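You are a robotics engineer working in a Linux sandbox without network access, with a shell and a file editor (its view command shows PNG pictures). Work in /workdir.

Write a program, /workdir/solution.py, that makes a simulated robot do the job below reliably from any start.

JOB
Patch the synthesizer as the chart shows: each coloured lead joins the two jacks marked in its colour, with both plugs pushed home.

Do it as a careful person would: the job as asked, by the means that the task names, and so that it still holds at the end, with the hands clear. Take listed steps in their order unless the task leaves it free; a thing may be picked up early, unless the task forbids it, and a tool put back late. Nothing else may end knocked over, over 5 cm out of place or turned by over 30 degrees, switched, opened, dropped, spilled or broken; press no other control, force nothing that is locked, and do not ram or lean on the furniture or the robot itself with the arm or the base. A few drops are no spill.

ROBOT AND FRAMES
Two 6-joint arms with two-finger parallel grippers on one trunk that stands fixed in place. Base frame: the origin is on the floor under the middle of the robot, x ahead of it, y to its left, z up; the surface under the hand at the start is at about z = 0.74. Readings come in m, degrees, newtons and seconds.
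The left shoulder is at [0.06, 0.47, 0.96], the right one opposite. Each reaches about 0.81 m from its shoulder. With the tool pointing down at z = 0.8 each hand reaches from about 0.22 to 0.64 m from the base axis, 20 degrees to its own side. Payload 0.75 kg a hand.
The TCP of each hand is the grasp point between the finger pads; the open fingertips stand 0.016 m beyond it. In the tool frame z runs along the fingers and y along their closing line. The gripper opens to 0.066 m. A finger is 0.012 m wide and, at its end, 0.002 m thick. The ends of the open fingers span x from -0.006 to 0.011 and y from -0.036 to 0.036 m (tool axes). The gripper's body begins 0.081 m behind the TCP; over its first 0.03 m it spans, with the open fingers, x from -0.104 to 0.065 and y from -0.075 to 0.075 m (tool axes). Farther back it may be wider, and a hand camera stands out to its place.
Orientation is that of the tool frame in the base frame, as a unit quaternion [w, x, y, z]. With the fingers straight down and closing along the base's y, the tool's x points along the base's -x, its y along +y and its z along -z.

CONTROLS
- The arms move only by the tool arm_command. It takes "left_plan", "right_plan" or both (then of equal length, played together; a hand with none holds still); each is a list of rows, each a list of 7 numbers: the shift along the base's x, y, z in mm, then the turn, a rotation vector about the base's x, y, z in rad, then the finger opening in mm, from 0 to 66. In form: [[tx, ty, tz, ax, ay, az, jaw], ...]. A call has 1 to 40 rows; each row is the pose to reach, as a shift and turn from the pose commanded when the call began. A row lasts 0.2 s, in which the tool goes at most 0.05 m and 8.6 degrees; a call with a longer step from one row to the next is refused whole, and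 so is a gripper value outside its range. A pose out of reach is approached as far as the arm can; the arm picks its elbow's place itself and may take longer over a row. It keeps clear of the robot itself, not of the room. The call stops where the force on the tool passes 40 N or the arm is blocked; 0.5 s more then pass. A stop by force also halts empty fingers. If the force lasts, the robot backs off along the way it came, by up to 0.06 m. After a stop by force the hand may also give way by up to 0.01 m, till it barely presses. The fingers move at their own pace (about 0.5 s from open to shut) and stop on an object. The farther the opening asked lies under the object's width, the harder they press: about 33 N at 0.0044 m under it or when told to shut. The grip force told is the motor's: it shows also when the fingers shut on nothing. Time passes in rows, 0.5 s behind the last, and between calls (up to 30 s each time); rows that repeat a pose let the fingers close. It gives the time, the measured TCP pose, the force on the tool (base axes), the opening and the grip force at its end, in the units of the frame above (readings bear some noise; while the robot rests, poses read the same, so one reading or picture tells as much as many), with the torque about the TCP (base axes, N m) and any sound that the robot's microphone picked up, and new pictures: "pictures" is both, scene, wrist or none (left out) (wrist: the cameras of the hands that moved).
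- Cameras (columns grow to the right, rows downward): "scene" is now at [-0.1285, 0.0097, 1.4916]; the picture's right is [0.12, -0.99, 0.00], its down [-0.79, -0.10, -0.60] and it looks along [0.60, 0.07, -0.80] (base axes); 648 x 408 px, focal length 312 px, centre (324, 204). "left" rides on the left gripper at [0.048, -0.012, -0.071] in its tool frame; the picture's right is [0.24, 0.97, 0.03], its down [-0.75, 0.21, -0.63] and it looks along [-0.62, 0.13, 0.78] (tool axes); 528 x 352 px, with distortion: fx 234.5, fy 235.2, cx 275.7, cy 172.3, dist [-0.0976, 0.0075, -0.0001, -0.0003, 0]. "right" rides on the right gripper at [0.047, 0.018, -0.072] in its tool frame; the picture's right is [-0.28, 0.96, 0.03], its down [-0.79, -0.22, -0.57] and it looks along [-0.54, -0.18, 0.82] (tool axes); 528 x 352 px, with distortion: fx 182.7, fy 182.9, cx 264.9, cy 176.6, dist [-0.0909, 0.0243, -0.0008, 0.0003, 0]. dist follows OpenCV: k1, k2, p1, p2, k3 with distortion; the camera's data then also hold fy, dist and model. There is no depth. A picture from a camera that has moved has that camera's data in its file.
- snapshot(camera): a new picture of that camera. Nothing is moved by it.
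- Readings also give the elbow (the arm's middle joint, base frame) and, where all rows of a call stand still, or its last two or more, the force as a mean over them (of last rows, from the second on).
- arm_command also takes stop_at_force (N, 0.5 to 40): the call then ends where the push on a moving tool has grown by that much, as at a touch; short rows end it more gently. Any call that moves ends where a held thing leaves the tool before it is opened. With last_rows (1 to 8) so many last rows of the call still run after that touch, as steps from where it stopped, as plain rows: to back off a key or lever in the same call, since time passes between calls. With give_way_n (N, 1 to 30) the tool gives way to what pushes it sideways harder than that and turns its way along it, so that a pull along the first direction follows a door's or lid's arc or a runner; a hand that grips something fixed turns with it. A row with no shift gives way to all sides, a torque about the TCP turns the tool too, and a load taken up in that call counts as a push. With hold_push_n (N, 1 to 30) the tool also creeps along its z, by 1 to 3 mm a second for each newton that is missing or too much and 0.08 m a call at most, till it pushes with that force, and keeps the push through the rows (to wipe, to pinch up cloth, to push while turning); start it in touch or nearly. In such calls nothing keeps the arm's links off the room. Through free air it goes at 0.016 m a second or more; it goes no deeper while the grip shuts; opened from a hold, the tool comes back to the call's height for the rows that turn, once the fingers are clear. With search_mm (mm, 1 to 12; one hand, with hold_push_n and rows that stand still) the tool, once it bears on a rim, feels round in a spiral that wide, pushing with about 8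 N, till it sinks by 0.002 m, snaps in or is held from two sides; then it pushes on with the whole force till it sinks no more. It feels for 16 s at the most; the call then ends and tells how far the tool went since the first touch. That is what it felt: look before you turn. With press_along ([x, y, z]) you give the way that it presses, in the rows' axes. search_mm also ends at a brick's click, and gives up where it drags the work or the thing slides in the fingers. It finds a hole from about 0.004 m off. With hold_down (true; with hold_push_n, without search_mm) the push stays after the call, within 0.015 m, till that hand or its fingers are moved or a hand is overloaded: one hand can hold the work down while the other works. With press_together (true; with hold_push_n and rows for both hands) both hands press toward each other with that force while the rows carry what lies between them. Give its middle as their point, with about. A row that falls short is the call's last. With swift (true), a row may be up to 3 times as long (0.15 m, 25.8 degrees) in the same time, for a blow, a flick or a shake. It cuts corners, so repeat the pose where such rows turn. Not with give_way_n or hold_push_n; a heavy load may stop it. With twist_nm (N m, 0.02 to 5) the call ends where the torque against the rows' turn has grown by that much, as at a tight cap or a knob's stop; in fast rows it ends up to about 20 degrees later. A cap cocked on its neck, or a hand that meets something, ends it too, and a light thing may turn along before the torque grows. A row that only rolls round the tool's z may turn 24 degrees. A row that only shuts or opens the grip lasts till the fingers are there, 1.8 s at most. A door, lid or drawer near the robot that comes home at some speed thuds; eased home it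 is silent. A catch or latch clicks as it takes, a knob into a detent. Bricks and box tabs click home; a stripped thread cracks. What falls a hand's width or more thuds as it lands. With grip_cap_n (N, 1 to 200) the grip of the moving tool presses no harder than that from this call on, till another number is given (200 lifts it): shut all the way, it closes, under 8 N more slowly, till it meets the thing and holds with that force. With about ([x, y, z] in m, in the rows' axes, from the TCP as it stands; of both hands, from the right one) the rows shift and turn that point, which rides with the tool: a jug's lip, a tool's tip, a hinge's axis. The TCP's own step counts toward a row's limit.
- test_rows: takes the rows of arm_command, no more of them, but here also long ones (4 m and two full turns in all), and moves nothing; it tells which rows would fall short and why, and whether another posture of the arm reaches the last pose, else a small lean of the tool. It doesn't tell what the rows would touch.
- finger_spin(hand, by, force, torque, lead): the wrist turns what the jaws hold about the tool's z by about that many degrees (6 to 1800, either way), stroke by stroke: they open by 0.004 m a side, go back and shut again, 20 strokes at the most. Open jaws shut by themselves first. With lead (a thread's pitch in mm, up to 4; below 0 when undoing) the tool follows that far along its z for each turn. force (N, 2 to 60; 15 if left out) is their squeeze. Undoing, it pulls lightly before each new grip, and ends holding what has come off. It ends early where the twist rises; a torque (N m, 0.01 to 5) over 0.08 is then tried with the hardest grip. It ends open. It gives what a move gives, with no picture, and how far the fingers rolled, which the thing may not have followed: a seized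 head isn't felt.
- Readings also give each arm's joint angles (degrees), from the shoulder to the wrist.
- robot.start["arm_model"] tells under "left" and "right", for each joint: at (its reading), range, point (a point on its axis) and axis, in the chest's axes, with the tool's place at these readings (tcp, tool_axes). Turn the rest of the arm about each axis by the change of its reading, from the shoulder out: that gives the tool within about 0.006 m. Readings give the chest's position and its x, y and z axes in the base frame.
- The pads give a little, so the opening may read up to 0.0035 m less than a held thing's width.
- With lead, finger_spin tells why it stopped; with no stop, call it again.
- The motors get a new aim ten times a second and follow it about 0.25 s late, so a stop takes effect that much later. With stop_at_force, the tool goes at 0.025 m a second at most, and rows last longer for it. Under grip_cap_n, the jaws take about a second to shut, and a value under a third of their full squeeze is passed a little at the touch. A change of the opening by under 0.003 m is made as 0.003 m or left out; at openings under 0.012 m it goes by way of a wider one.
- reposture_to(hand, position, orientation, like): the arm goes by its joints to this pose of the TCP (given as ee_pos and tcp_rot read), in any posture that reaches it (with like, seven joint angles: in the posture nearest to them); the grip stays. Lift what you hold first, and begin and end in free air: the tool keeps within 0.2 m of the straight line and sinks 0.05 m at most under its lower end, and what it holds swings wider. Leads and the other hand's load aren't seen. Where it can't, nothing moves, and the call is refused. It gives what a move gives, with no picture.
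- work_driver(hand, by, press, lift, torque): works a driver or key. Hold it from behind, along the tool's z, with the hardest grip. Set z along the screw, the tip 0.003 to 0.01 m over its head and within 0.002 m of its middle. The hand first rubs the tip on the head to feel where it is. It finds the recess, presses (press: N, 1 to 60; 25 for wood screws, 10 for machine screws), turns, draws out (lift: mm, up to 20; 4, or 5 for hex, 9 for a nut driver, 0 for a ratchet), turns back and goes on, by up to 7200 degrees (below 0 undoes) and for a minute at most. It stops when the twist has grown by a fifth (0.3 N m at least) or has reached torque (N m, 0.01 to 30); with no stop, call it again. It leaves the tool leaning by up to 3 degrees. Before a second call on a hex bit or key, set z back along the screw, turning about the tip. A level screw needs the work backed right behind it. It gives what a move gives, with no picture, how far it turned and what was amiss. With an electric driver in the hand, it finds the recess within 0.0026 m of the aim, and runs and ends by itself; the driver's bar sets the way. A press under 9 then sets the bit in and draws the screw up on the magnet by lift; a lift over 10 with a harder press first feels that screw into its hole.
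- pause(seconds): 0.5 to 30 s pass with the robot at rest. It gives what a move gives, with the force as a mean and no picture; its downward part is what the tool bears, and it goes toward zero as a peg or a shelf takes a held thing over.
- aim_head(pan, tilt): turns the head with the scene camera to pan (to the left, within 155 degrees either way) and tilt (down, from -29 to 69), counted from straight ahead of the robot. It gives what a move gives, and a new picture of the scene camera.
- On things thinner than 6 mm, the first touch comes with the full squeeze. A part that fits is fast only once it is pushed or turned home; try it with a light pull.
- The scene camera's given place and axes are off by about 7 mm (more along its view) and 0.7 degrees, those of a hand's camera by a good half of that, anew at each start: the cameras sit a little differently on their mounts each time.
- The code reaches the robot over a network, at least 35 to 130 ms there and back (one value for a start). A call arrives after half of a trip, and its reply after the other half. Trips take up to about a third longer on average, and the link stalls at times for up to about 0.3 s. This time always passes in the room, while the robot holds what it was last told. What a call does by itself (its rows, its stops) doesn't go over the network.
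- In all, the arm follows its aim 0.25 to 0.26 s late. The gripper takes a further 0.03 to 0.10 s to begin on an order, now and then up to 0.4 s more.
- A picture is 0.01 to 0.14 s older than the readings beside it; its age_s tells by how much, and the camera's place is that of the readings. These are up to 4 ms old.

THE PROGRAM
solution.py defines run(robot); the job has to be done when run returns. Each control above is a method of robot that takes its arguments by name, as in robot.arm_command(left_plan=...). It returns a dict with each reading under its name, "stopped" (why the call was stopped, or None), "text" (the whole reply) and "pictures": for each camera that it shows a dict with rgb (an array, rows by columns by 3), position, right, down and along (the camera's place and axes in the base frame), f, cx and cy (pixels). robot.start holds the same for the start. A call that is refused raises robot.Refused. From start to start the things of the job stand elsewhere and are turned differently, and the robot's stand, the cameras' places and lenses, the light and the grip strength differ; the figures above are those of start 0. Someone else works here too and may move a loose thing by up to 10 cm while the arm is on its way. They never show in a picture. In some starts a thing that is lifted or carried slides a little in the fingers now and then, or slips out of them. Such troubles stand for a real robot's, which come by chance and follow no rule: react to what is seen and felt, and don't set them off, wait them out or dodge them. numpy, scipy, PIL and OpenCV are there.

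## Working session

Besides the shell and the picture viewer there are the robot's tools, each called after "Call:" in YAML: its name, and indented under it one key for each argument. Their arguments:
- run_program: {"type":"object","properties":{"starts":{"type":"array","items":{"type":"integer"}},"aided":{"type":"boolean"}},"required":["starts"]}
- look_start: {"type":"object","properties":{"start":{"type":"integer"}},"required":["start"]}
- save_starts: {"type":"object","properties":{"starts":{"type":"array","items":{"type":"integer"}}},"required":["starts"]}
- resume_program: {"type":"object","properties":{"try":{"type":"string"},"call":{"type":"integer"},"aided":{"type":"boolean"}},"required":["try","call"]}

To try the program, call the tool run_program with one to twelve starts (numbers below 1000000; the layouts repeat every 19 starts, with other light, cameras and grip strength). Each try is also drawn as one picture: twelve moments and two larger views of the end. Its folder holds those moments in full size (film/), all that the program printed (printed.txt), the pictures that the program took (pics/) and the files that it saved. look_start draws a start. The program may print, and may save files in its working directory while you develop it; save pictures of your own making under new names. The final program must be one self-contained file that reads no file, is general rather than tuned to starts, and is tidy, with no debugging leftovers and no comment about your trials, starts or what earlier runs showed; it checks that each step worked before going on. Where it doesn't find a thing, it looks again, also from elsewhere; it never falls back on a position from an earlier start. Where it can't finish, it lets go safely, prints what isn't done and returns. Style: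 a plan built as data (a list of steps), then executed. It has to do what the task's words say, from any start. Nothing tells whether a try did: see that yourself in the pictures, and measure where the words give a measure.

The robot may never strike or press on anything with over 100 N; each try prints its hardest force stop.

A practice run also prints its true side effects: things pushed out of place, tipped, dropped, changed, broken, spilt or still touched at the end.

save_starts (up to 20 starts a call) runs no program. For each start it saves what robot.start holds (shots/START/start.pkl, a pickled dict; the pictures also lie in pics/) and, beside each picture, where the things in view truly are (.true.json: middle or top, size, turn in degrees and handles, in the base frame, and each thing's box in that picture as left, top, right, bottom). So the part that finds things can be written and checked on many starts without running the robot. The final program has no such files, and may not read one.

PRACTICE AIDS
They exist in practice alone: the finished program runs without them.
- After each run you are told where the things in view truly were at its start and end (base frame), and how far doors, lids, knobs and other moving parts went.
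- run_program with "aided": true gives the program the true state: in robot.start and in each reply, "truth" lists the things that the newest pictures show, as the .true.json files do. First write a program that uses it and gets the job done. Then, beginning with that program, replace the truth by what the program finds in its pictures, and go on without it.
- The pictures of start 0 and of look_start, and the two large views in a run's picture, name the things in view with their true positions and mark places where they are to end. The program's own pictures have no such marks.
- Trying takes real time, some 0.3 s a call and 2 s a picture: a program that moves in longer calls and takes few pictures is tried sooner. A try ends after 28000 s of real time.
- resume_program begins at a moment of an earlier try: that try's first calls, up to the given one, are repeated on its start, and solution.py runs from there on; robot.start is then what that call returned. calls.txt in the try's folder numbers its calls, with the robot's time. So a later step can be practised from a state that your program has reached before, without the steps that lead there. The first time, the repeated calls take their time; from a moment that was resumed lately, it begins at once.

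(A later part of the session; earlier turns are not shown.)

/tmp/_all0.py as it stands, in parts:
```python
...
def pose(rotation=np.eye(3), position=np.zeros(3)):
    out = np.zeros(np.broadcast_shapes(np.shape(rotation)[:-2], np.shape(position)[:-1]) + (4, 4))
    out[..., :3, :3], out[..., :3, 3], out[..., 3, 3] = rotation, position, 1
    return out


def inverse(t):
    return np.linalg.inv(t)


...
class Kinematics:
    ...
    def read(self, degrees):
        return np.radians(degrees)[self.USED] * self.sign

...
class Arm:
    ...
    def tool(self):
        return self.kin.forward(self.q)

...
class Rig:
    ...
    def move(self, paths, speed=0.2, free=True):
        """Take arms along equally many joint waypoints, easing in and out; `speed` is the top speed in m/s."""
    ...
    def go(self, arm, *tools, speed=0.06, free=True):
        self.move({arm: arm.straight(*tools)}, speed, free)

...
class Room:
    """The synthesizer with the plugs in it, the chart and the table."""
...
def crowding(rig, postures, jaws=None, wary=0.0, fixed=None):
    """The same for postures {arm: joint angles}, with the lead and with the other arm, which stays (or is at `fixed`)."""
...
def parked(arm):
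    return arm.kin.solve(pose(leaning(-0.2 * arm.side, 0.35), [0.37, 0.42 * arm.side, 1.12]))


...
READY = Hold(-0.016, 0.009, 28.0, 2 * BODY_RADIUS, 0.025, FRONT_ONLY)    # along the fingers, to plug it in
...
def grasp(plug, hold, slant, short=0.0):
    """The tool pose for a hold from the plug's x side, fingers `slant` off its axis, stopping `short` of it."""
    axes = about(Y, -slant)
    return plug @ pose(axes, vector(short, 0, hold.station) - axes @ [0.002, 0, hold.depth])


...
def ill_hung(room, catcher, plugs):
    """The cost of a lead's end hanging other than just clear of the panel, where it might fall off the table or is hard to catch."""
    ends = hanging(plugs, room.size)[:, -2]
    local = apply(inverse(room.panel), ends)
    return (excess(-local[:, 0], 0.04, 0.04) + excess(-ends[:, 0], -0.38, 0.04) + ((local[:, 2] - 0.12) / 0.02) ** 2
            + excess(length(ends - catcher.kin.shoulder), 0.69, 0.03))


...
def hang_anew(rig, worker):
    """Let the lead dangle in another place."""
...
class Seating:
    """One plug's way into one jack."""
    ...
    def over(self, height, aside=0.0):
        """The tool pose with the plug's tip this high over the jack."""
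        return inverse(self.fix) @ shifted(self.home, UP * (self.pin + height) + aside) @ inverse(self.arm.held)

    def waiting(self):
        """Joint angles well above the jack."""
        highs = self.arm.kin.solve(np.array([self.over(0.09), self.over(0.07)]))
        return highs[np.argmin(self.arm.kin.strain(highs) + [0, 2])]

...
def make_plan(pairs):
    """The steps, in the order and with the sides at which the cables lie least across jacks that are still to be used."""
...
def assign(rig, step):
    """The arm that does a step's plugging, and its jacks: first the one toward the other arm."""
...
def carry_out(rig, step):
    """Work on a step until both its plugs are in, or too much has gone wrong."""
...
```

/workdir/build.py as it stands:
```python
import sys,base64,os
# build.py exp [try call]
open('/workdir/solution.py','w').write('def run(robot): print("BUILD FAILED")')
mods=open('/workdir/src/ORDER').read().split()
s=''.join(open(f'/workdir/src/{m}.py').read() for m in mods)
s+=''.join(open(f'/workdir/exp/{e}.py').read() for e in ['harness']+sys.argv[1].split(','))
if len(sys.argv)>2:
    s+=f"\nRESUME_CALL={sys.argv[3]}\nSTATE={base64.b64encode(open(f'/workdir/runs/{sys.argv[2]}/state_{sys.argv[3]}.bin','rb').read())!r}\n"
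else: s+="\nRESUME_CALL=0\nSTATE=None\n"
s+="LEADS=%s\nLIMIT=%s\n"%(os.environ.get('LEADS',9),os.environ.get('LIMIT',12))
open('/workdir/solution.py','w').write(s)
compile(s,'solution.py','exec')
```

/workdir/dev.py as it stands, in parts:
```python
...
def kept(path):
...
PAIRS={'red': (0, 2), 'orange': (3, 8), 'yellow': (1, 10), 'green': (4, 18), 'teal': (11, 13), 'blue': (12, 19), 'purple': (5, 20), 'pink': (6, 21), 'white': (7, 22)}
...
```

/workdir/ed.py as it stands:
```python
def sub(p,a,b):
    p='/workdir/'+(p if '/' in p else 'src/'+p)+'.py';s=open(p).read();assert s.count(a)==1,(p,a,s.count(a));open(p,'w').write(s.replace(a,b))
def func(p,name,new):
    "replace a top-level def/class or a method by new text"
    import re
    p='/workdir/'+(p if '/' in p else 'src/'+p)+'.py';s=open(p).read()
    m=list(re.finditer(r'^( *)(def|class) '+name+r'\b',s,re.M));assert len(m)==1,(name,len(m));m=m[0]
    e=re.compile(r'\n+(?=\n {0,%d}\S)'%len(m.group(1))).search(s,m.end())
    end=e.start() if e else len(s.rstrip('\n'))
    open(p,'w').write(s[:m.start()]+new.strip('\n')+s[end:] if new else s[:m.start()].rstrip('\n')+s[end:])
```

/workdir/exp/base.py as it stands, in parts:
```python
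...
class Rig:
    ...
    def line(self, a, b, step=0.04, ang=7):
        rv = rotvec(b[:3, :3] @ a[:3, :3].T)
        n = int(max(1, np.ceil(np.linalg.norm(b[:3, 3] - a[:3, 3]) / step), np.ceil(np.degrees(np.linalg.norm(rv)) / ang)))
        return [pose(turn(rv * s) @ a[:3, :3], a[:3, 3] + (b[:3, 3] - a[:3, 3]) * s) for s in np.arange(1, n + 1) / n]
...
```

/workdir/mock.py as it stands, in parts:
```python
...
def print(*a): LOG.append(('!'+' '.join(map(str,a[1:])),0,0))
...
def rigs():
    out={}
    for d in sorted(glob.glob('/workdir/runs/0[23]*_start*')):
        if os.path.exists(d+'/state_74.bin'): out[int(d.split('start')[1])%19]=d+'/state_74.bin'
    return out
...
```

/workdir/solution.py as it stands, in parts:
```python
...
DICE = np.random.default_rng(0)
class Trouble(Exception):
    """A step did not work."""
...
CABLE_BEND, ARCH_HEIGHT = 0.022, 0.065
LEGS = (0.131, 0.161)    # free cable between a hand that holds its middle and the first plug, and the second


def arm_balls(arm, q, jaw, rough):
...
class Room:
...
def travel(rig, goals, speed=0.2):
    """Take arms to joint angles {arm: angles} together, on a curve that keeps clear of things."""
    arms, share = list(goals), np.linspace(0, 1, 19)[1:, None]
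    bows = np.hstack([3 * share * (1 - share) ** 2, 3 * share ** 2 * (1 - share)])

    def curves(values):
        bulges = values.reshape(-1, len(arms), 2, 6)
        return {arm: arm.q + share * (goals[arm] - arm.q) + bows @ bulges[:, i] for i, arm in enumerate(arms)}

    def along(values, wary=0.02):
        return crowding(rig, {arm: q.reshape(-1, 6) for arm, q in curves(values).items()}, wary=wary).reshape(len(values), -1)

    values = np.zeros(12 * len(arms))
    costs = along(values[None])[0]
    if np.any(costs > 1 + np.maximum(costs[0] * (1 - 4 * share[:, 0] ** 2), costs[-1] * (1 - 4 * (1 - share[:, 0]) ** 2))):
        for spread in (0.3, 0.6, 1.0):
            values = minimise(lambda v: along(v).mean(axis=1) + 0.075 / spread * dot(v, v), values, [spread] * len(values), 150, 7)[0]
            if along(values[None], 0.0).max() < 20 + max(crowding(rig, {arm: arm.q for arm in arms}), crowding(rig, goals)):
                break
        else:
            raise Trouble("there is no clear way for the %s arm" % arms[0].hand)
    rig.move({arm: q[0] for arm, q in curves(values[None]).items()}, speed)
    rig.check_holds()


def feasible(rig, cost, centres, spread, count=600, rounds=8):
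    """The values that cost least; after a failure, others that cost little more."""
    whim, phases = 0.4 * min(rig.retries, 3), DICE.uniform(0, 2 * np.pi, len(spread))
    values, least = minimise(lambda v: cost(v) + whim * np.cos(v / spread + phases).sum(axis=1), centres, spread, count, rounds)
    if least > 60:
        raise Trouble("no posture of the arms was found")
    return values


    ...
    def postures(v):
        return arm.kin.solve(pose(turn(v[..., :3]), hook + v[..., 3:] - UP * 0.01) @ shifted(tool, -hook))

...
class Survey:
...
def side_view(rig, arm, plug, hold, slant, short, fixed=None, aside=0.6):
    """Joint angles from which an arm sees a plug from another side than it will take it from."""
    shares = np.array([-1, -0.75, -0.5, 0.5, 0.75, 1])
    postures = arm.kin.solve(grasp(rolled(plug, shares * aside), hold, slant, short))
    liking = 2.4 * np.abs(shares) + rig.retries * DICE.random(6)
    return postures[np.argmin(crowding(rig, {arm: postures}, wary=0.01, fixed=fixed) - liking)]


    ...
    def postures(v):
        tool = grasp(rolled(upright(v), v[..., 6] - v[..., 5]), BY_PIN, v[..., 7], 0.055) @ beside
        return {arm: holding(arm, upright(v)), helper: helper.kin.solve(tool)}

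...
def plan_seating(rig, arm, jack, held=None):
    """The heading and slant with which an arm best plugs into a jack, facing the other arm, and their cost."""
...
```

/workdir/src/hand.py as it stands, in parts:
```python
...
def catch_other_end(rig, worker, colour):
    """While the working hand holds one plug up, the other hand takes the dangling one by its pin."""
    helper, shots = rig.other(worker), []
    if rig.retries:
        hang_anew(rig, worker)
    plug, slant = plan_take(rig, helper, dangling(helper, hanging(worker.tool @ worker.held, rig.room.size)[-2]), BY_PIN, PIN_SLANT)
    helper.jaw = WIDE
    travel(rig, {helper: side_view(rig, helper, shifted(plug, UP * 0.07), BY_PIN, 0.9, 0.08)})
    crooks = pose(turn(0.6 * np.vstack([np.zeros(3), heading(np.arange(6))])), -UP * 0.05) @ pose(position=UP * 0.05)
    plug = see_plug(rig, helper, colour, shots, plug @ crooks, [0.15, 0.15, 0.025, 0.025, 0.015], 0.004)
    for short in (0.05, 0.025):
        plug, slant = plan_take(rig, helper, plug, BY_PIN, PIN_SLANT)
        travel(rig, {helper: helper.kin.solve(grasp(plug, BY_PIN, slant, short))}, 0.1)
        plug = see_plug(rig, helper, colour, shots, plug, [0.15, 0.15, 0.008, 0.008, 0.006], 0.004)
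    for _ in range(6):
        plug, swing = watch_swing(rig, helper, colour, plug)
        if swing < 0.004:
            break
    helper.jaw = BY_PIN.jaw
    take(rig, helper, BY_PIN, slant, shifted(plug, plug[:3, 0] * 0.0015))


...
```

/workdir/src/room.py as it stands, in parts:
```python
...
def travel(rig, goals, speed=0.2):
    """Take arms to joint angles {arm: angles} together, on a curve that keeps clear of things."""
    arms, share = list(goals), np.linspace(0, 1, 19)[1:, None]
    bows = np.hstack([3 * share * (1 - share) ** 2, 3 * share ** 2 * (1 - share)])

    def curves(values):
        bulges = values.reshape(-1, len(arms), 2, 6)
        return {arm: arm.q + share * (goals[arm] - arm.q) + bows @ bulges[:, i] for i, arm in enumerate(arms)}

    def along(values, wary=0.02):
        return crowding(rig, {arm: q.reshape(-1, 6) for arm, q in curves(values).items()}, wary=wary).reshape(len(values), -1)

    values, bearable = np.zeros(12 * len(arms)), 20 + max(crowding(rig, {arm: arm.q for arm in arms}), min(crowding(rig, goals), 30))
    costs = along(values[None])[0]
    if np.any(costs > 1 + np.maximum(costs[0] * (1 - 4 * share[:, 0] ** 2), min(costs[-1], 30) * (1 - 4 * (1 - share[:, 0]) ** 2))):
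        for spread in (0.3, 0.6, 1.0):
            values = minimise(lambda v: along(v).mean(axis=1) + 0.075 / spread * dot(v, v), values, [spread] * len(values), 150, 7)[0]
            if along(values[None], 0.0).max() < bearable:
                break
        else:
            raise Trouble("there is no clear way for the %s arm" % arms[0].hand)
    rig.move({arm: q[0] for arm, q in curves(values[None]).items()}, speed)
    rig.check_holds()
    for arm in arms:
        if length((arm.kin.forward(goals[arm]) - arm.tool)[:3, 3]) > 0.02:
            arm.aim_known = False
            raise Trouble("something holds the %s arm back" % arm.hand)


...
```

```bash
cd /workdir && cat > t.py <<'E'
exec(open('mock.py').read().split("if __name__")[0])
import traceback
R=rigs();plan=make_plan(PAIRS)
Seating.see_jacks=lambda s:True
Seating.pull_out=lambda s:(s.rig.go(s.arm,s.over(.02)),True)[1]
def attempt(action,*a):
    try: action(*a)
    except Trouble as t:
        tb=traceback.extract_tb(sys.exc_info()[2]);builtins.print(t,[(f.name,f.line[:60]) for f in tb[1:-1]],[np.degrees(x.q).round() for x in rig.arms],[x.tool[:3,3] for x in rig.arms]);return False
    return True
for n in (14,18,2):
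    rig=kept(R[n])[0];rig.retries=0;rig.room.__dict__={**Room(None,None).__dict__,**rig.room.__dict__}
    for st in plan:
        w,j=assign(rig,st);rig.room.lead=st.colour;rig.room.seated[j[0]]=st.colour;LOG.clear()
        rig.move({a:[parked(a)] for a in rig.arms})
        attempt(unplug,rig,w,st.colour);carry_out(rig,st)
        builtins.print(n,st.colour,len(rig.room.seated),[(k,round(c)) for k,c,v in LOG if k[0]=='!' or c>7 and k!='plan_seating'])
E
python t.py
```

```text
14 white 2 []
14 pink 4 []
14 purple 6 [('plan_take', 9)]
14 blue 8 []
there is no clear way for the left arm [('unplug', 'travel(rig, {arm: seating.waiting(), rig.other(arm): parked(')] [array([ -9., -21., 102.,  -1.,  79.,   3.]), array([  9., -21., 102.,   1.,  79.,  -3.])] [array([0.37, 0.42, 1.12]), array([ 0.37, -0.42,  1.12])]
14 teal 10 []
there is no clear way for the left arm [('unplug', 'travel(rig, {arm: seating.waiting(), rig.other(arm): parked(')] [array([ -9., -21., 102.,  -1.,  79.,   3.]), array([  9., -21., 102.,   1.,  79.,  -3.])] [array([0.37, 0.42, 1.12]), array([ 0.37, -0.42,  1.12])]
14 green 12 [('travel', 28), ('travel', 28), ('travel', 27)]
14 orange 14 []
14 yellow 16 []
14 red 18 []
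18 white 2 []
18 pink 4 []
18 purple 6 []
18 blue 8 [('plan_meeting', 9), ('plan_take', 16)]
18 teal 10 []
18 green 12 []
18 orange 14 [('plan_take', 14)]
no posture of the arms was found [('catch_other_end', 'plug, slant = plan_take(rig, helper, dangling(helper, hangin'), ('plan_take', 'roll, slant = feasible(rig, cost, [0, slant], [0.6, 0.7 * ho')] [array([-48.,  -9.,  77.,   8.,  90., -20.]), array([ 63.,  29.,  54.,  34.,  31., -36.])] [array([0.3249, 0.2185, 1.1935]), array([0.3166, 0.1586, 1.1631])]
18 yellow 16 [('plan_take', 97)]
18 red 18 [('plan_meeting', 13), ('plan_take', 17), ('take_cable', 14), ('travel', 7), ('plan_take', 7), ('plan_waiting', 10), ('lay_cable', 9)]
2 white 2 []
2 pink 4 []
2 purple 6 []
2 blue 8 [('plan_take', 13)]
2 teal 10 []
2 green 12 []
2 orange 14 []
2 yellow 16 []
2 red 18 [('take_cable', 7), ('plan_waiting', 15), ('lay_cable', 13), ('travel', 8)]
```

```bash
cd /workdir && python - <<'E'
from ed import *
sub('hand','''    if rig.retries:
        hang_anew(rig, worker)''','''    if rig.retries or ill_hung(rig.room, helper, (worker.tool @ worker.held)[None]) > 3:
        hang_anew(rig, worker)''')
E
cat > t.py <<'E'
exec(open('mock.py').read().split("if __name__")[0])
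R=rigs();plan=make_plan(PAIRS)
rig=kept(R[14])[0];rig.retries=0;rig.room.__dict__={**Room(None,None).__dict__,**rig.room.__dict__};room=rig.room
for st in plan[:6]:
    w,j=assign(rig,st);rig.room.lead=st.colour;rig.room.seated[j[0]]=st.colour;LOG.clear()
    rig.move({a:[parked(a)] for a in rig.arms})
    w.held, w.jaw = inverse(grasp(pose(), READY, 0.4)), READY.jaw
    s=Seating(rig,w,st.colour,j[0]);q=s.waiting()
    path=np.linspace(w.q,q,19)
    builtins.print(st.colour,j,s.forward,np.degrees(q).round(),w.opening,crowding(rig,{w:path}).round(),crowding(rig,{w:path},wary=.02).round())
    rig.room.seated[j[1]]=st.colour
E
python t.py
```

```text
white [22, 7] 0.899080163844613 [46. 23. 82.  3. 52. -7.] 0.066 [0. 0. 0. 0. 0. 0. 0. 0. 0. 0. 0. 0. 0. 0. 0. 0. 0. 0. 0.] [0. 0. 0. 0. 0. 0. 0. 0. 0. 0. 0. 0. 0. 0. 0. 0. 0. 0. 0.]
pink [21, 6] 0.8669621431542512 [49. 29. 72.  0. 56. -1.] 0.028 [0. 0. 0. 0. 0. 0. 0. 0. 0. 0. 0. 0. 0. 0. 0. 0. 0. 0. 0.] [0. 0. 0. 0. 0. 0. 0. 0. 0. 0. 0. 0. 0. 0. 0. 0. 0. 0. 0.]
purple [20, 5] 0.8614775198293416 [52. 37. 59. -1. 61.  3.] 0.028 [0. 0. 0. 0. 0. 0. 0. 0. 0. 0. 0. 0. 0. 0. 0. 0. 0. 0. 0.] [0. 0. 0. 0. 0. 0. 0. 0. 0. 0. 0. 0. 0. 0. 0. 0. 0. 0. 0.]
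blue [12, 19] -1.0783545515961643 [-46.  45.  44.  -6.  69.  17.] 0.066 [0. 0. 0. 0. 0. 0. 0. 0. 0. 0. 0. 0. 0. 0. 0. 0. 0. 0. 0.] [0. 0. 0. 0. 0. 0. 0. 0. 0. 0. 0. 0. 0. 0. 0. 0. 0. 0. 0.]
teal [13, 11] -0.8836705588235745 [-51.  57.  25.  -0.  75.   0.] 0.028 [  0.   0.   0.   0.   0.   0.   0.   0.   0.   0.   0.   0.   0.   0.   0.   0.   1.  27. 103.] [  0.   0.   0.   0.   0.   0.   0.   0.   0.   0.   0.   0.   0.   0.   0.   0.   1.  27. 103.]
green [4, 18] -0.792360672944843 [-45.  62.  15.  -0.  80.   0.] 0.028 [  0.   0.   0.   0.   0.   0.   0.   0.   0.   0.   0.   0.   0.   0.   1.  19. 100. 244. 487.] [  0.   0.   0.   0.   0.   0.   0.   0.   0.   0.   0.   0.   0.   0.   1.  19. 100. 244. 487.]
```

```bash
cd /workdir && python - <<'E'
from ed import *
sub('room','''    values, bearable = np.zeros(12 * len(arms)), 20 + max(crowding(rig, {arm: arm.q for arm in arms}), min(crowding(rig, goals), 30))
''','''    values = np.zeros(12 * len(arms))
''')
sub('room','min(costs[-1], 30)','costs[-1]')
sub('room','< bearable:','< 20 + max(crowding(rig, {arm: arm.q for arm in arms}), crowding(rig, goals)):')
sub('hand','''    liking = 2.4 * np.abs(shares) + rig.retries * DICE.random(6)
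    return postures[np.argmin(crowding(rig, {arm: postures}, wary=0.01, fixed=fixed) - liking)]
''','''    costs = crowding(rig, {arm: postures}, wary=0.01, fixed=fixed) - 2.4 * np.abs(shares) - rig.retries * DICE.random(6)
    if costs.min() > UNBEARABLE:
        raise Trouble("there is no room for the %s hand to look" % arm.hand)
    return postures[np.argmin(costs)]
''')
sub('room','if least > 60:','if least > UNBEARABLE:')
sub('room','''and the second
''','''and the second
UNBEARABLE = 60          # the cost of a posture at which it is not taken
''')
sub('seat','inverse(grasp(pose(), READY, 0.4))','inverse(grasp(pose(), READY, plan_seating(rig, arm, jack)[0][1]))')
E
sed -i 's/^open(.\/workdir\/solution.py.,.w.).write(s)/s+="FORCE=%r\\n"%os.environ.get("FORCE","").split()\n&/' build.py && FORCE=red LIMIT=14 python build.py full && tail -4 solution.py && python mock.py 6 14 18
```

```text
STATE=None
LEADS=9
LIMIT=14
FORCE=['red']
[0, 1, 2, 3, 4, 5, 6, 7, 8, 9, 10, 11, 12, 13, 14, 15, 16, 17, 18]
layout 14 [0.48 0.02 0.81] -4
   whi r d11 h11 
   pin r d11 h11 
   pur r d11 h11 
   blu l d10 h11 t16
   tea l d11 h11 
   gre l d11 h11 
   ora l d11 h11 
   yel l d11 h11 
   red l d11 h11 
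   cpu 34
layout 18 [0.44 0.16 0.81] 10
   whi l d9 h10 
   pin l d9 h10 
   pur l d10 h10 
   blu l d10 h10 
   tea l d11 h11 
   gre l d10 h10 
   ora l d11 h10 
   yel l d10 h10 t6
   red l d12 h11 t10 C10 t6 W10 L10
   cpu 38
```

Call:
run_program:
  starts: [57,58,59,61,64,66,68,70,71,72,74,75]

```text
start 57: the program ran to its end; ended at 2322 s after 1568 calls; force stops 1, the hardest at 40 N; side effects: patch red b is still touched; picture: runs/038_start57/film.png
truly, at the start (base frame, m): red patch lead middle [0.455, -0.305, 0.743]; red plug middle [0.41, -0.213, 0.747], turned 5.0 degrees; red plug middle [0.47, -0.182, 0.747], turned 179.0 degrees; orange patch lead middle [0.455, 0.467, 0.743]; orange plug middle [0.398, 0.38, 0.747], turned -9.0 degrees; orange plug middle [0.447, 0.344, 0.747], turned 147.0 degrees; yellow patch lead middle [0.321, 0.441, 0.743]; yellow plug middle [0.33, 0.324, 0.747], turned -169.0 degrees; yellow plug middle [0.383, 0.348, 0.747], turned -158.0 degrees; green patch lead middle [0.613, 0.449, 0.743]; green plug middle [0.578, 0.348, 0.747], turned 162.0 degrees; green plug middle [0.593, 0.337, 0.747], turned 15.0 degrees; teal patch lead middle [0.677, 0.425, 0.743]; teal plug middle [0.637, 0.321, 0.747], turned 75.0 degrees; teal plug middle [0.688, 0.31, 0.747], turned 171.0 degrees; blue patch lead middle [0.501, -0.273, 0.745]
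truly, at the end (base frame, m): red patch lead middle [0.353, 0.124, 1.053]; red plug middle [0.359, 0.13, 0.916], turned -45.0 degrees; red plug middle [0.344, 0.126, 1.175], turned -154.0 degrees; orange patch lead middle [0.516, 0.136, 0.853]; orange plug middle [0.512, 0.229, 0.803], turned 27.0 degrees; orange plug middle [0.552, 0.104, 0.803], turned 105.0 degrees; yellow patch lead middle [0.524, 0.133, 0.833]; yellow plug middle [0.508, 0.147, 0.803], turned 41.0 degrees; yellow plug middle [0.555, 0.186, 0.803], turned -23.0 degrees; green patch lead middle [0.512, 0.06, 0.857]; green plug middle [0.55, 0.063, 0.803], turned 100.0 degrees; green plug middle [0.463, 0.149, 0.803], turned 14.0 degrees; teal patch lead middle [0.487, 0.05, 0.871]; blue patch lead middle [0.47, 0.065, 0.861]; purple patch lead middle [0.493, 0.023, 0.859]; purple plug middle [0.46, 0.067, 0.803], turned -131.0 degrees
EXC

start 58: the program ran to its end; ended at 1433 s after 941 calls; force stops 1, the hardest at 40 N; side effects: patch green b is still touched; patch green a is still touched; picture: runs/038_start58/film.png
truly, at the start (base frame, m): red patch lead middle [0.263, -0.35, 0.745]; red plug middle [0.302, -0.251, 0.749], turned -33.0 degrees; red plug middle [0.328, -0.253, 0.749], turned 129.0 degrees; orange patch lead middle [0.38, 0.383, 0.747]; orange plug middle [0.333, 0.262, 0.749], turned -164.0 degrees; orange plug middle [0.358, 0.314, 0.749], turned 122.0 degrees; yellow patch lead middle [0.296, 0.457, 0.745]; yellow plug middle [0.292, 0.34, 0.749], turned 11.0 degrees; yellow plug middle [0.316, 0.353, 0.749], turned -2.0 degrees; green patch lead middle [0.519, 0.398, 0.745]; green plug middle [0.502, 0.27, 0.749], turned -19.0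 degrees; green plug middle [0.499, 0.327, 0.749], turned 149.0 degrees; teal patch lead middle [0.592, 0.413, 0.745]; teal plug middle [0.603, 0.291, 0.749], turned -179.0 degrees; teal plug middle [0.681, 0.341, 0.749], turned 56.0 degrees; blue patch lead middle [0.43, -0.323, 0.745]
truly, at the end (base frame, m): red patch lead middle [0.25, -0.366, 0.745]; red plug middle [0.304, -0.272, 0.749], turned 135.0 degrees; red plug middle [0.32, -0.276, 0.749], turned 146.0 degrees; orange patch lead middle [0.384, 0.386, 0.747]; orange plug middle [0.336, 0.267, 0.749], turned -151.0 degrees; orange plug middle [0.358, 0.313, 0.749], turned 122.0 degrees; yellow patch lead middle [0.296, 0.457, 0.745]; yellow plug middle [0.292, 0.34, 0.749], turned 11.0 degrees; yellow plug middle [0.316, 0.353, 0.749], turned -2.0 degrees; green patch lead middle [0.302, -0.094, 0.94]; green plug middle [0.214, -0.177, 0.953], turned -119.0 degrees; green plug middle [0.333, -0.068, 0.916], turned 92.0 degrees; teal patch lead middle [0.336, -0.068, 0.861]; teal plug middle [0.336, -0.078, 0.806], turned 106.0 degrees; teal plug middle [0.33, 0.007, 0.806], turned 47.0 degrees; blue patch lead middle [0.235, -0.094, 0.893]
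EXC

start 59: the program ran to its end; ended at 2301 s after 1557 calls; force stops 1, the hardest at 44 N; side effects: none; picture: runs/038_start59/film.png
truly, at the start (base frame, m): red patch lead middle [0.448, -0.234, 0.751]; red plug middle [0.421, -0.123, 0.756], turned 122.0 degrees; red plug middle [0.457, -0.119, 0.756], turned 145.0 degrees; orange patch lead middle [0.334, 0.571, 0.753]; orange plug middle [0.336, 0.463, 0.756], turned 12.0 degrees; orange plug middle [0.384, 0.459, 0.756], turned 17.0 degrees; yellow patch lead middle [0.278, 0.495, 0.751]; yellow plug middle [0.225, 0.396, 0.756], turned 164.0 degrees; yellow plug middle [0.29, 0.373, 0.756], turned 161.0 degrees; green patch lead middle [0.51, 0.528, 0.751]; green plug middle [0.481, 0.424, 0.756], turned 177.0 degrees; green plug middle [0.521, 0.407, 0.756], turned 5.0 degrees; teal patch lead middle [0.627, 0.496, 0.751]; teal plug middle [0.637, 0.386, 0.756], turned 34.0 degrees; teal plug middle [0.707, 0.401, 0.756], turned -157.0 degrees; blue patch lead middle [0.496, -0.244, 0.751]
truly, at the end (base frame, m): red patch lead middle [0.455, 0.166, 0.883]; red plug middle [0.484, 0.218, 0.819], turned 110.0 degrees; red plug middle [0.425, 0.193, 0.842], turned -112.0 degrees; orange patch lead middle [0.43, 0.211, 0.863]; orange plug middle [0.428, 0.304, 0.817], turned -11.0 degrees; orange plug middle [0.488, 0.173, 0.817], turned 102.0 degrees; yellow patch lead middle [0.443, 0.209, 0.865]; yellow plug middle [0.481, 0.263, 0.817], turned 14.0 degrees; yellow plug middle [0.435, 0.214, 0.817], turned 94.0 degrees; green patch lead middle [0.433, 0.136, 0.872]; green plug middle [0.492, 0.128, 0.817], turned 96.0 degrees; green plug middle [0.386, 0.21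, 0.818], turned -31.0 degrees; teal patch lead middle [0.418, 0.107, 0.871]; teal plug middle [0.446, 0.079, 0.817], turned 117.0 degrees; teal plug middle [0.439, 0.169, 0.817], turned 32.0 degrees; blue patch lead middle [0.423, 0.111, 0.863]
EXC

start 61: the program ran to its end; ended at 1549 s after 1009 calls; force stops 3, the hardest at 41 N; side effects: patch teal a is still touched; patch teal b is still touched; patch pink is still touched; picture: runs/038_start61/film.png
truly, at the start (base frame, m): red patch lead middle [0.444, -0.348, 0.739]; red plug middle [0.401, -0.256, 0.744], turned 177.0 degrees; red plug middle [0.48, -0.219, 0.744], turned 164.0 degrees; orange patch lead middle [0.415, 0.433, 0.74]; orange plug middle [0.398, 0.319, 0.744], turned -53.0 degrees; orange plug middle [0.434, 0.32, 0.744], turned 3.0 degrees; yellow patch lead middle [0.364, 0.335, 0.739]; yellow plug middle [0.319, 0.229, 0.744], turned 28.0 degrees; yellow plug middle [0.354, 0.22, 0.744], turned -3.0 degrees; green patch lead middle [0.54, 0.374, 0.739]; green plug middle [0.51, 0.257, 0.744], turned 37.0 degrees; green plug middle [0.567, 0.265, 0.744], turned 25.0 degrees; teal patch lead middle [0.701, 0.357, 0.739]; teal plug middle [0.611, 0.274, 0.744], turned -18.0 degrees; teal plug middle [0.733, 0.23, 0.744], turned 180.0 degrees; blue patch lead middle [0.505, -0.408, 0.739]
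truly, at the end (base frame, m): red patch lead middle [0.444, -0.348, 0.739]; red plug middle [0.401, -0.256, 0.744], turned 178.0 degrees; red plug middle [0.48, -0.219, 0.744], turned 157.0 degrees; orange patch lead middle [0.413, 0.436, 0.741]; orange plug middle [0.399, 0.319, 0.744], turned -7.0 degrees; orange plug middle [0.445, 0.326, 0.743], turned 9.0 degrees; yellow patch lead middle [0.365, 0.335, 0.739]; yellow plug middle [0.319, 0.229, 0.744], turned -5.0 degrees; yellow plug middle [0.348, 0.223, 0.743], turned 157.0 degrees; green patch lead middle [0.538, 0.387, 0.739]; green plug middle [0.516, 0.275, 0.744], turned 169.0 degrees; green plug middle [0.575, 0.273, 0.744], turned 18.0 degrees; teal patch lead middle [0.343, 0.062, 1.05]; teal plug middle [0.335, 0.079, 1.127], turned 150.0 degrees; teal plug middle [0.278, -0.005, 0.891], turned -36.0 degrees; blue patch lead middle [0.323, 0.1, 0.864]
EXC

start 64: the program ran to its end; ended at 2642 s after 1755 calls; force stops 2, the hardest at 40 N; side effects: patch red b is still touched; patch red is still touched; picture: runs/038_start64/film.png
truly, at the start (base frame, m): red patch lead middle [0.375, -0.244, 0.736]; red plug middle [0.328, -0.148, 0.74], turned 14.0 degrees; red plug middle [0.365, -0.126, 0.74], turned 21.0 degrees; orange patch lead middle [0.399, 0.492, 0.736]; orange plug middle [0.365, 0.392, 0.74], turned 174.0 degrees; orange plug middle [0.405, 0.37, 0.74], turned 142.0 degrees; yellow patch lead middle [0.317, 0.464, 0.736]; yellow plug middle [0.276, 0.357, 0.74], turned 2.0 degrees; yellow plug middle [0.348, 0.348, 0.74], turned 14.0 degrees; green patch lead middle [0.543, 0.489, 0.736]; green plug middle [0.507, 0.389, 0.74], turned 172.0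 degrees; green plug middle [0.531, 0.372, 0.74], turned 159.0 degrees; teal patch lead middle [0.689, 0.413, 0.736]; teal plug middle [0.578, 0.386, 0.74], turned -27.0 degrees; teal plug middle [0.614, 0.319, 0.74], turned 128.0 degrees; blue patch lead middle [0.44, -0.265, 0.736]
truly, at the end (base frame, m): red patch lead middle [0.376, 0.096, 1.142]; red plug middle [0.362, 0.112, 0.996], turned 160.0 degrees; red plug middle [0.351, 0.09, 1.197], turned -23.0 degrees; orange patch lead middle [0.317, 0.116, 0.871]; orange plug middle [0.277, 0.19, 0.799], turned 58.0 degrees; orange plug middle [0.388, 0.109, 0.799], turned 109.0 degrees; yellow patch lead middle [0.388, 0.262, 0.785]; yellow plug middle [0.333, 0.169, 0.802], turned -67.0 degrees; yellow plug middle [0.319, 0.211, 0.802], turned -74.0 degrees; green patch lead middle [0.364, 0.045, 0.853]; green plug middle [0.411, 0.073, 0.799], turned 123.0 degrees; green plug middle [0.286, 0.093, 0.799], turned 35.0 degrees; teal patch lead middle [0.375, 0.032, 0.872]; teal plug middle [0.396, 0.011, 0.8], turned 129.0 degrees; teal plug middle [0.348, 0.083, 0.8], turned 48.0 degrees; blue patch lead middle [0.346, 0.03, 0.85]
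EXC

start 66: the program ran to its end; ended at 1952 s after 1315 calls; force stops 0; side effects: none; picture: runs/038_start66/film.png
truly, at the start (base frame, m): red patch lead middle [0.405, -0.299, 0.738]; red plug middle [0.411, -0.187, 0.742], turned 164.0 degrees; red plug middle [0.446, -0.195, 0.742], turned 149.0 degrees; orange patch lead middle [0.437, 0.441, 0.741]; orange plug middle [0.398, 0.382, 0.742], turned -3.0 degrees; orange plug middle [0.39, 0.319, 0.742], turned -50.0 degrees; yellow patch lead middle [0.323, 0.455, 0.738]; yellow plug middle [0.312, 0.344, 0.742], turned 171.0 degrees; yellow plug middle [0.374, 0.349, 0.741], turned -170.0 degrees; green patch lead middle [0.591, 0.482, 0.738]; green plug middle [0.556, 0.376, 0.742], turned 16.0 degrees; green plug middle [0.591, 0.37, 0.742], turned 163.0 degrees; teal patch lead middle [0.669, 0.46, 0.738]; teal plug middle [0.618, 0.348, 0.742], turned -10.0 degrees; teal plug middle [0.728, 0.358, 0.742], turned 61.0 degrees; blue patch lead middle [0.509, -0.265, 0.738]
truly, at the end (base frame, m): red patch lead middle [0.486, 0.175, 0.858]; red plug middle [0.511, 0.159, 0.797], turned 45.0 degrees; red plug middle [0.517, 0.241, 0.797], turned -143.0 degrees; orange patch lead middle [0.448, 0.162, 0.858]; orange plug middle [0.472, 0.244, 0.797], turned 27.0 degrees; orange plug middle [0.508, 0.118, 0.797], turned 96.0 degrees; yellow patch lead middle [0.465, 0.163, 0.841]; yellow plug middle [0.514, 0.2, 0.797], turned 29.0 degrees; yellow plug middle [0.466, 0.162, 0.797], turned 75.0 degrees; green patch lead middle [0.448, 0.082, 0.845]; green plug middle [0.505, 0.077, 0.797], turned 68.0 degrees; green plug middle [0.421, 0.166, 0.797], turned -27.0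 degrees; teal patch lead middle [0.444, 0.063, 0.865]; teal plug middle [0.457, 0.04, 0.798], turned 123.0 degrees; teal plug middle [0.463, 0.122, 0.797], turned -19.0 degrees; blue patch lead middle [0.44, 0.075, 0.857]

start 68: the program ran to its end; ended at 2097 s after 1450 calls; force stops 3, the hardest at 44 N; side effects: none; picture: runs/038_start68/film.png
truly, at the start (base frame, m): red patch lead middle [0.269, -0.227, 0.737]; red plug middle [0.217, -0.124, 0.742], turned 30.0 degrees; red plug middle [0.252, -0.114, 0.742], turned 172.0 degrees; orange patch lead middle [0.293, 0.408, 0.738]; orange plug middle [0.284, 0.294, 0.741], turned 2.0 degrees; orange plug middle [0.32, 0.296, 0.741], turned 9.0 degrees; yellow patch lead middle [0.256, 0.403, 0.738]; yellow plug middle [0.202, 0.302, 0.741], turned -19.0 degrees; yellow plug middle [0.234, 0.29, 0.741], turned -16.0 degrees; green patch lead middle [0.428, 0.413, 0.737]; green plug middle [0.425, 0.299, 0.742], turned 25.0 degrees; green plug middle [0.46, 0.303, 0.742], turned 178.0 degrees; teal patch lead middle [0.558, 0.428, 0.737]; teal plug middle [0.499, 0.299, 0.741], turned -7.0 degrees; teal plug middle [0.6, 0.344, 0.742], turned 161.0 degrees; blue patch lead middle [0.382, -0.31, 0.737]
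truly, at the end (base frame, m): red patch lead middle [0.403, 0.133, 0.869]; red plug middle [0.416, 0.201, 0.802], turned -178.0 degrees; orange patch lead middle [0.376, 0.101, 0.853]; orange plug middle [0.423, 0.068, 0.803], turned 87.0 degrees; orange plug middle [0.368, 0.199, 0.802], turned -133.0 degrees; yellow patch lead middle [0.379, 0.124, 0.855]; yellow plug middle [0.419, 0.157, 0.803], turned 12.0 degrees; yellow plug middle [0.372, 0.11, 0.802], turned 95.0 degrees; green patch lead middle [0.377, 0.038, 0.873]; green plug middle [0.323, 0.107, 0.802], turned 51.0 degrees; green plug middle [0.426, 0.023, 0.802], turned 102.0 degrees; teal patch lead middle [0.374, -0.005, 0.875]; teal plug middle [0.379, -0.024, 0.803], turned 101.0 degrees; blue patch lead middle [0.338, 0.012, 0.851]; blue plug middle [0.326, 0.063, 0.802], turned 141.0 degrees; blue plug middle [0.377, 0.021, 0.802], turned 60.0 degrees

start 70: the program ran to its end; ended at 2105 s after 1413 calls; force stops 0; side effects: none; picture: runs/038_start70/film.png
truly, at the start (base frame, m): red patch lead middle [0.419, -0.272, 0.748]; red plug middle [0.388, -0.173, 0.752], turned 125.0 degrees; red plug middle [0.428, -0.155, 0.752], turned 168.0 degrees; orange patch lead middle [0.321, 0.441, 0.748]; orange plug middle [0.348, 0.338, 0.752], turned 7.0 degrees; orange plug middle [0.366, 0.343, 0.752], turned -171.0 degrees; yellow patch lead middle [0.248, 0.314, 0.751]; yellow plug middle [0.268, 0.192, 0.753], turned -161.0 degrees; yellow plug middle [0.274, 0.248, 0.752], turned 153.0 degrees; green patch lead middle [0.438, 0.471, 0.75]; green plug middle [0.46, 0.355, 0.752], turned 11.0 degrees; green plug middle [0.49, 0.385, 0.752], turned 10.0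 degrees; teal patch lead middle [0.549, 0.494, 0.748]; teal plug middle [0.529, 0.391, 0.752], turned -176.0 degrees; teal plug middle [0.58, 0.379, 0.752], turned 162.0 degrees; blue patch lead middle [0.518, -0.285, 0.748]
truly, at the end (base frame, m): red patch lead middle [0.471, 0.154, 0.864]; red plug middle [0.492, 0.224, 0.807], turned 79.0 degrees; red plug middle [0.495, 0.144, 0.806], turned 64.0 degrees; orange patch lead middle [0.459, 0.122, 0.856]; orange plug middle [0.449, 0.222, 0.806], turned 37.0 degrees; orange plug middle [0.497, 0.105, 0.806], turned 69.0 degrees; yellow patch lead middle [0.454, 0.136, 0.859]; yellow plug middle [0.452, 0.143, 0.806], turned 62.0 degrees; yellow plug middle [0.494, 0.184, 0.806], turned 66.0 degrees; green patch lead middle [0.451, 0.107, 0.841]; green plug middle [0.498, 0.065, 0.807], turned 98.0 degrees; green plug middle [0.409, 0.141, 0.806], turned 49.0 degrees; teal patch lead middle [0.435, 0.068, 0.873]; teal plug middle [0.457, 0.024, 0.807], turned 115.0 degrees; teal plug middle [0.453, 0.103, 0.806], turned 20.0 degrees; blue patch lead middle [0.441, 0.046, 0.851]

start 71: the program ran to its end; ended at 588 s after 384 calls; force stops 0; side effects: patch pink a is still touched; patch pink b is still touched; patch white is still touched; picture: runs/038_start71/film.png
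truly, at the start (base frame, m): red patch lead middle [0.358, -0.356, 0.751]; red plug middle [0.343, -0.242, 0.754], turned 2.0 degrees; red plug middle [0.374, -0.251, 0.754], turned 0.0 degrees; orange patch lead middle [0.479, 0.408, 0.752]; orange plug middle [0.359, 0.432, 0.754], turned 102.0 degrees; orange plug middle [0.42, 0.287, 0.754], turned 162.0 degrees; yellow patch lead middle [0.325, 0.335, 0.75]; yellow plug middle [0.345, 0.209, 0.754], turned -167.0 degrees; yellow plug middle [0.394, 0.263, 0.754], turned -161.0 degrees; green patch lead middle [0.598, 0.403, 0.75]; green plug middle [0.564, 0.296, 0.754], turned -8.0 degrees; green plug middle [0.598, 0.291, 0.754], turned 165.0 degrees; teal patch lead middle [0.673, 0.378, 0.75]; teal plug middle [0.669, 0.266, 0.754], turned 168.0 degrees; teal plug middle [0.738, 0.28, 0.754], turned 72.0 degrees; blue patch lead middle [0.408, -0.36, 0.752]
truly, at the end (base frame, m): red patch lead middle [0.358, -0.356, 0.751]; red plug middle [0.343, -0.242, 0.754], turned 2.0 degrees; red plug middle [0.374, -0.251, 0.754], turned 0.0 degrees; orange plug middle [0.361, 0.451, 0.754], turned 68.0 degrees; yellow patch lead middle [0.323, 0.335, 0.75]; yellow plug middle [0.346, 0.213, 0.754], turned -163.0 degrees; green patch lead middle [0.597, 0.403, 0.75]; green plug middle [0.567, 0.296, 0.754], turned -1.0 degrees; green plug middle [0.598, 0.291, 0.754], turned 165.0 degrees; teal patch lead middle [0.673, 0.378, 0.75]; teal plug middle [0.669, 0.266, 0.754], turned 168.0 degrees; teal plug middle [0.738, 0.28, 0.754], turned 72.0 degrees; blue patch lead middle [0.408, -0.36, 0.752]; blue plug middle [0.43, -0.254, 0.754], turned 161.0 degrees; blue plug middle [0.45, -0.255, 0.754], turned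 164.0 degrees; purple patch lead middle [0.514, -0.384, 0.75]
EXC

start 72: the program ran to its end; ended at 1787 s after 1193 calls; force stops 5, the hardest at 40 N; side effects: patch yellow a is still touched; patch yellow b is still touched; patch green is still touched; patch teal is still touched; patch blue is still touched; picture: runs/038_start72/film.png
truly, at the start (base frame, m): red patch lead middle [0.316, -0.223, 0.738]; red plug middle [0.304, -0.11, 0.74], turned -1.0 degrees; red plug middle [0.338, -0.119, 0.74], turned -5.0 degrees; orange patch lead middle [0.313, 0.367, 0.74]; orange plug middle [0.251, 0.271, 0.74], turned -27.0 degrees; orange plug middle [0.276, 0.273, 0.74], turned -35.0 degrees; yellow patch lead middle [0.368, 0.562, 0.737]; yellow plug middle [0.262, 0.493, 0.74], turned -41.0 degrees; yellow plug middle [0.35, 0.456, 0.74], turned 134.0 degrees; green patch lead middle [0.583, 0.33, 0.737]; green plug middle [0.573, 0.227, 0.74], turned 18.0 degrees; green plug middle [0.631, 0.219, 0.74], turned -170.0 degrees; teal patch lead middle [0.639, 0.533, 0.737]; teal plug middle [0.594, 0.429, 0.74], turned 1.0 degrees; teal plug middle [0.639, 0.425, 0.74], turned 1.0 degrees; blue patch lead middle [0.365, -0.219, 0.738]
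truly, at the end (base frame, m): red patch lead middle [0.399, -0.194, 0.737]; red plug middle [0.292, -0.162, 0.74], turned 75.0 degrees; red plug middle [0.302, -0.152, 0.74], turned -109.0 degrees; orange patch lead middle [0.291, 0.157, 0.861]; orange plug middle [0.282, 0.243, 0.794], turned 120.0 degrees; orange plug middle [0.312, 0.121, 0.795], turned 129.0 degrees; yellow patch lead middle [0.331, 0.217, 1.086]; yellow plug middle [0.332, 0.22, 1.171], turned 107.0 degrees; yellow plug middle [0.273, 0.149, 0.998], turned 45.0 degrees; green patch lead middle [0.255, 0.149, 0.92]; green plug middle [0.233, 0.147, 0.89], turned 30.0 degrees; green plug middle [0.231, 0.17, 0.794], turned 42.0 degrees; teal patch lead middle [0.255, 0.131, 0.926]; teal plug middle [0.229, 0.132, 0.872], turned 40.0 degrees; teal plug middle [0.269, 0.126, 0.794], turned -21.0 degrees; blue patch lead middle [0.249, 0.131, 0.917]
EXC

start 74: the program ran to its end; ended at 2103 s after 1385 calls; force stops 14, the hardest at 43 N; side effects: patch red a is still touched; patch red is still touched; patch green is still touched; picture: runs/038_start74/film.png
truly, at the start (base frame, m): red patch lead middle [0.379, -0.323, 0.749]; red plug middle [0.321, -0.227, 0.753], turned 105.0 degrees; red plug middle [0.377, -0.211, 0.753], turned 108.0 degrees; orange patch lead middle [0.249, 0.446, 0.749]; orange plug middle [0.259, 0.334, 0.753], turned -180.0 degrees; orange plug middle [0.294, 0.343, 0.753], turned 30.0 degrees; yellow patch lead middle [0.303, 0.34, 0.75]; yellow plug middle [0.3, 0.229, 0.753], turned 7.0 degrees; yellow plug middle [0.336, 0.232, 0.753], turned 7.0 degrees; green patch lead middle [0.48, 0.439, 0.749]; green plug middle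 [0.482, 0.325, 0.753], turned 178.0 degrees; green plug middle [0.536, 0.342, 0.753], turned -174.0 degrees; teal patch lead middle [0.62, 0.462, 0.749]; teal plug middle [0.6, 0.351, 0.753], turned 8.0 degrees; teal plug middle [0.636, 0.351, 0.753], turned 48.0 degrees; blue patch lead middle [0.476, -0.302, 0.749]
truly, at the end (base frame, m): red patch lead middle [0.308, 0.19, 1.341]; red plug middle [0.293, 0.198, 1.417], turned 64.0 degrees; red plug middle [0.323, 0.19, 1.161], turned -180.0 degrees; orange patch lead middle [0.303, -0.007, 0.859]; orange plug middle [0.36, -0.032, 0.809], turned 69.0 degrees; orange plug middle [0.269, 0.064, 0.809], turned 41.0 degrees; yellow patch lead middle [0.293, -0.01, 0.88]; yellow plug middle [0.302, -0.012, 0.809], turned 101.0 degrees; yellow plug middle [0.327, 0.044, 0.809], turned -11.0 degrees; green patch lead middle [0.315, -0.095, 0.901]; green plug middle [0.377, -0.071, 0.81], turned 100.0 degrees; green plug middle [0.261, -0.031, 0.809], turned 64.0 degrees; teal patch lead middle [0.332, -0.114, 0.885]; teal plug middle [0.319, -0.05, 0.809], turned 53.0 degrees; blue patch lead middle [0.257, -0.111, 0.828]; blue plug middle [0.335, -0.088, 0.809], turned 78.0 degrees
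EXC

start 75: the program ran to its end; ended at 2803 s after 1931 calls; force stops 1, the hardest at 40 N; side effects: patch white b is still touched; picture: runs/038_start75/film.png
truly, at the start (base frame, m): red patch lead middle [0.425, -0.17, 0.751]; red plug middle [0.469, -0.064, 0.755], turned 142.0 degrees; red plug middle [0.503, -0.092, 0.755], turned 141.0 degrees; orange patch lead middle [0.305, 0.499, 0.751]; orange plug middle [0.301, 0.386, 0.755], turned 17.0 degrees; orange plug middle [0.326, 0.392, 0.755], turned -180.0 degrees; yellow patch lead middle [0.246, 0.456, 0.751]; yellow plug middle [0.209, 0.353, 0.755], turned 0.0 degrees; yellow plug middle [0.269, 0.34, 0.755], turned 26.0 degrees; green patch lead middle [0.453, 0.548, 0.751]; green plug middle [0.437, 0.443, 0.755], turned 4.0 degrees; green plug middle [0.464, 0.433, 0.755], turned 173.0 degrees; teal patch lead middle [0.581, 0.506, 0.751]; teal plug middle [0.566, 0.398, 0.755], turned 17.0 degrees; teal plug middle [0.657, 0.407, 0.755], turned -159.0 degrees; blue patch lead middle [0.513, -0.211, 0.751]
truly, at the end (base frame, m): red patch lead middle [0.419, -0.171, 0.751]; red plug middle [0.461, -0.065, 0.755], turned 119.0 degrees; red plug middle [0.498, -0.092, 0.755], turned 110.0 degrees; orange patch lead middle [0.305, 0.499, 0.751]; orange plug middle [0.301, 0.386, 0.755], turned 19.0 degrees; orange plug middle [0.326, 0.392, 0.755], turned 178.0 degrees; yellow patch lead middle [0.246, 0.456, 0.751]; yellow plug middle [0.209, 0.353, 0.755], turned 0.0 degrees; yellow plug middle [0.269, 0.34, 0.755], turned 26.0 degrees; green patch lead middle [0.453, 0.548, 0.751]; green plug middle [0.437, 0.443, 0.755], turned 4.0 degrees; green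 plug middle [0.464, 0.433, 0.755], turned 173.0 degrees; teal patch lead middle [0.581, 0.506, 0.751]; teal plug middle [0.566, 0.398, 0.755], turned 17.0 degrees; teal plug middle [0.657, 0.407, 0.755], turned -159.0 degrees; blue patch lead middle [0.502, -0.202, 0.751]
EXC
```

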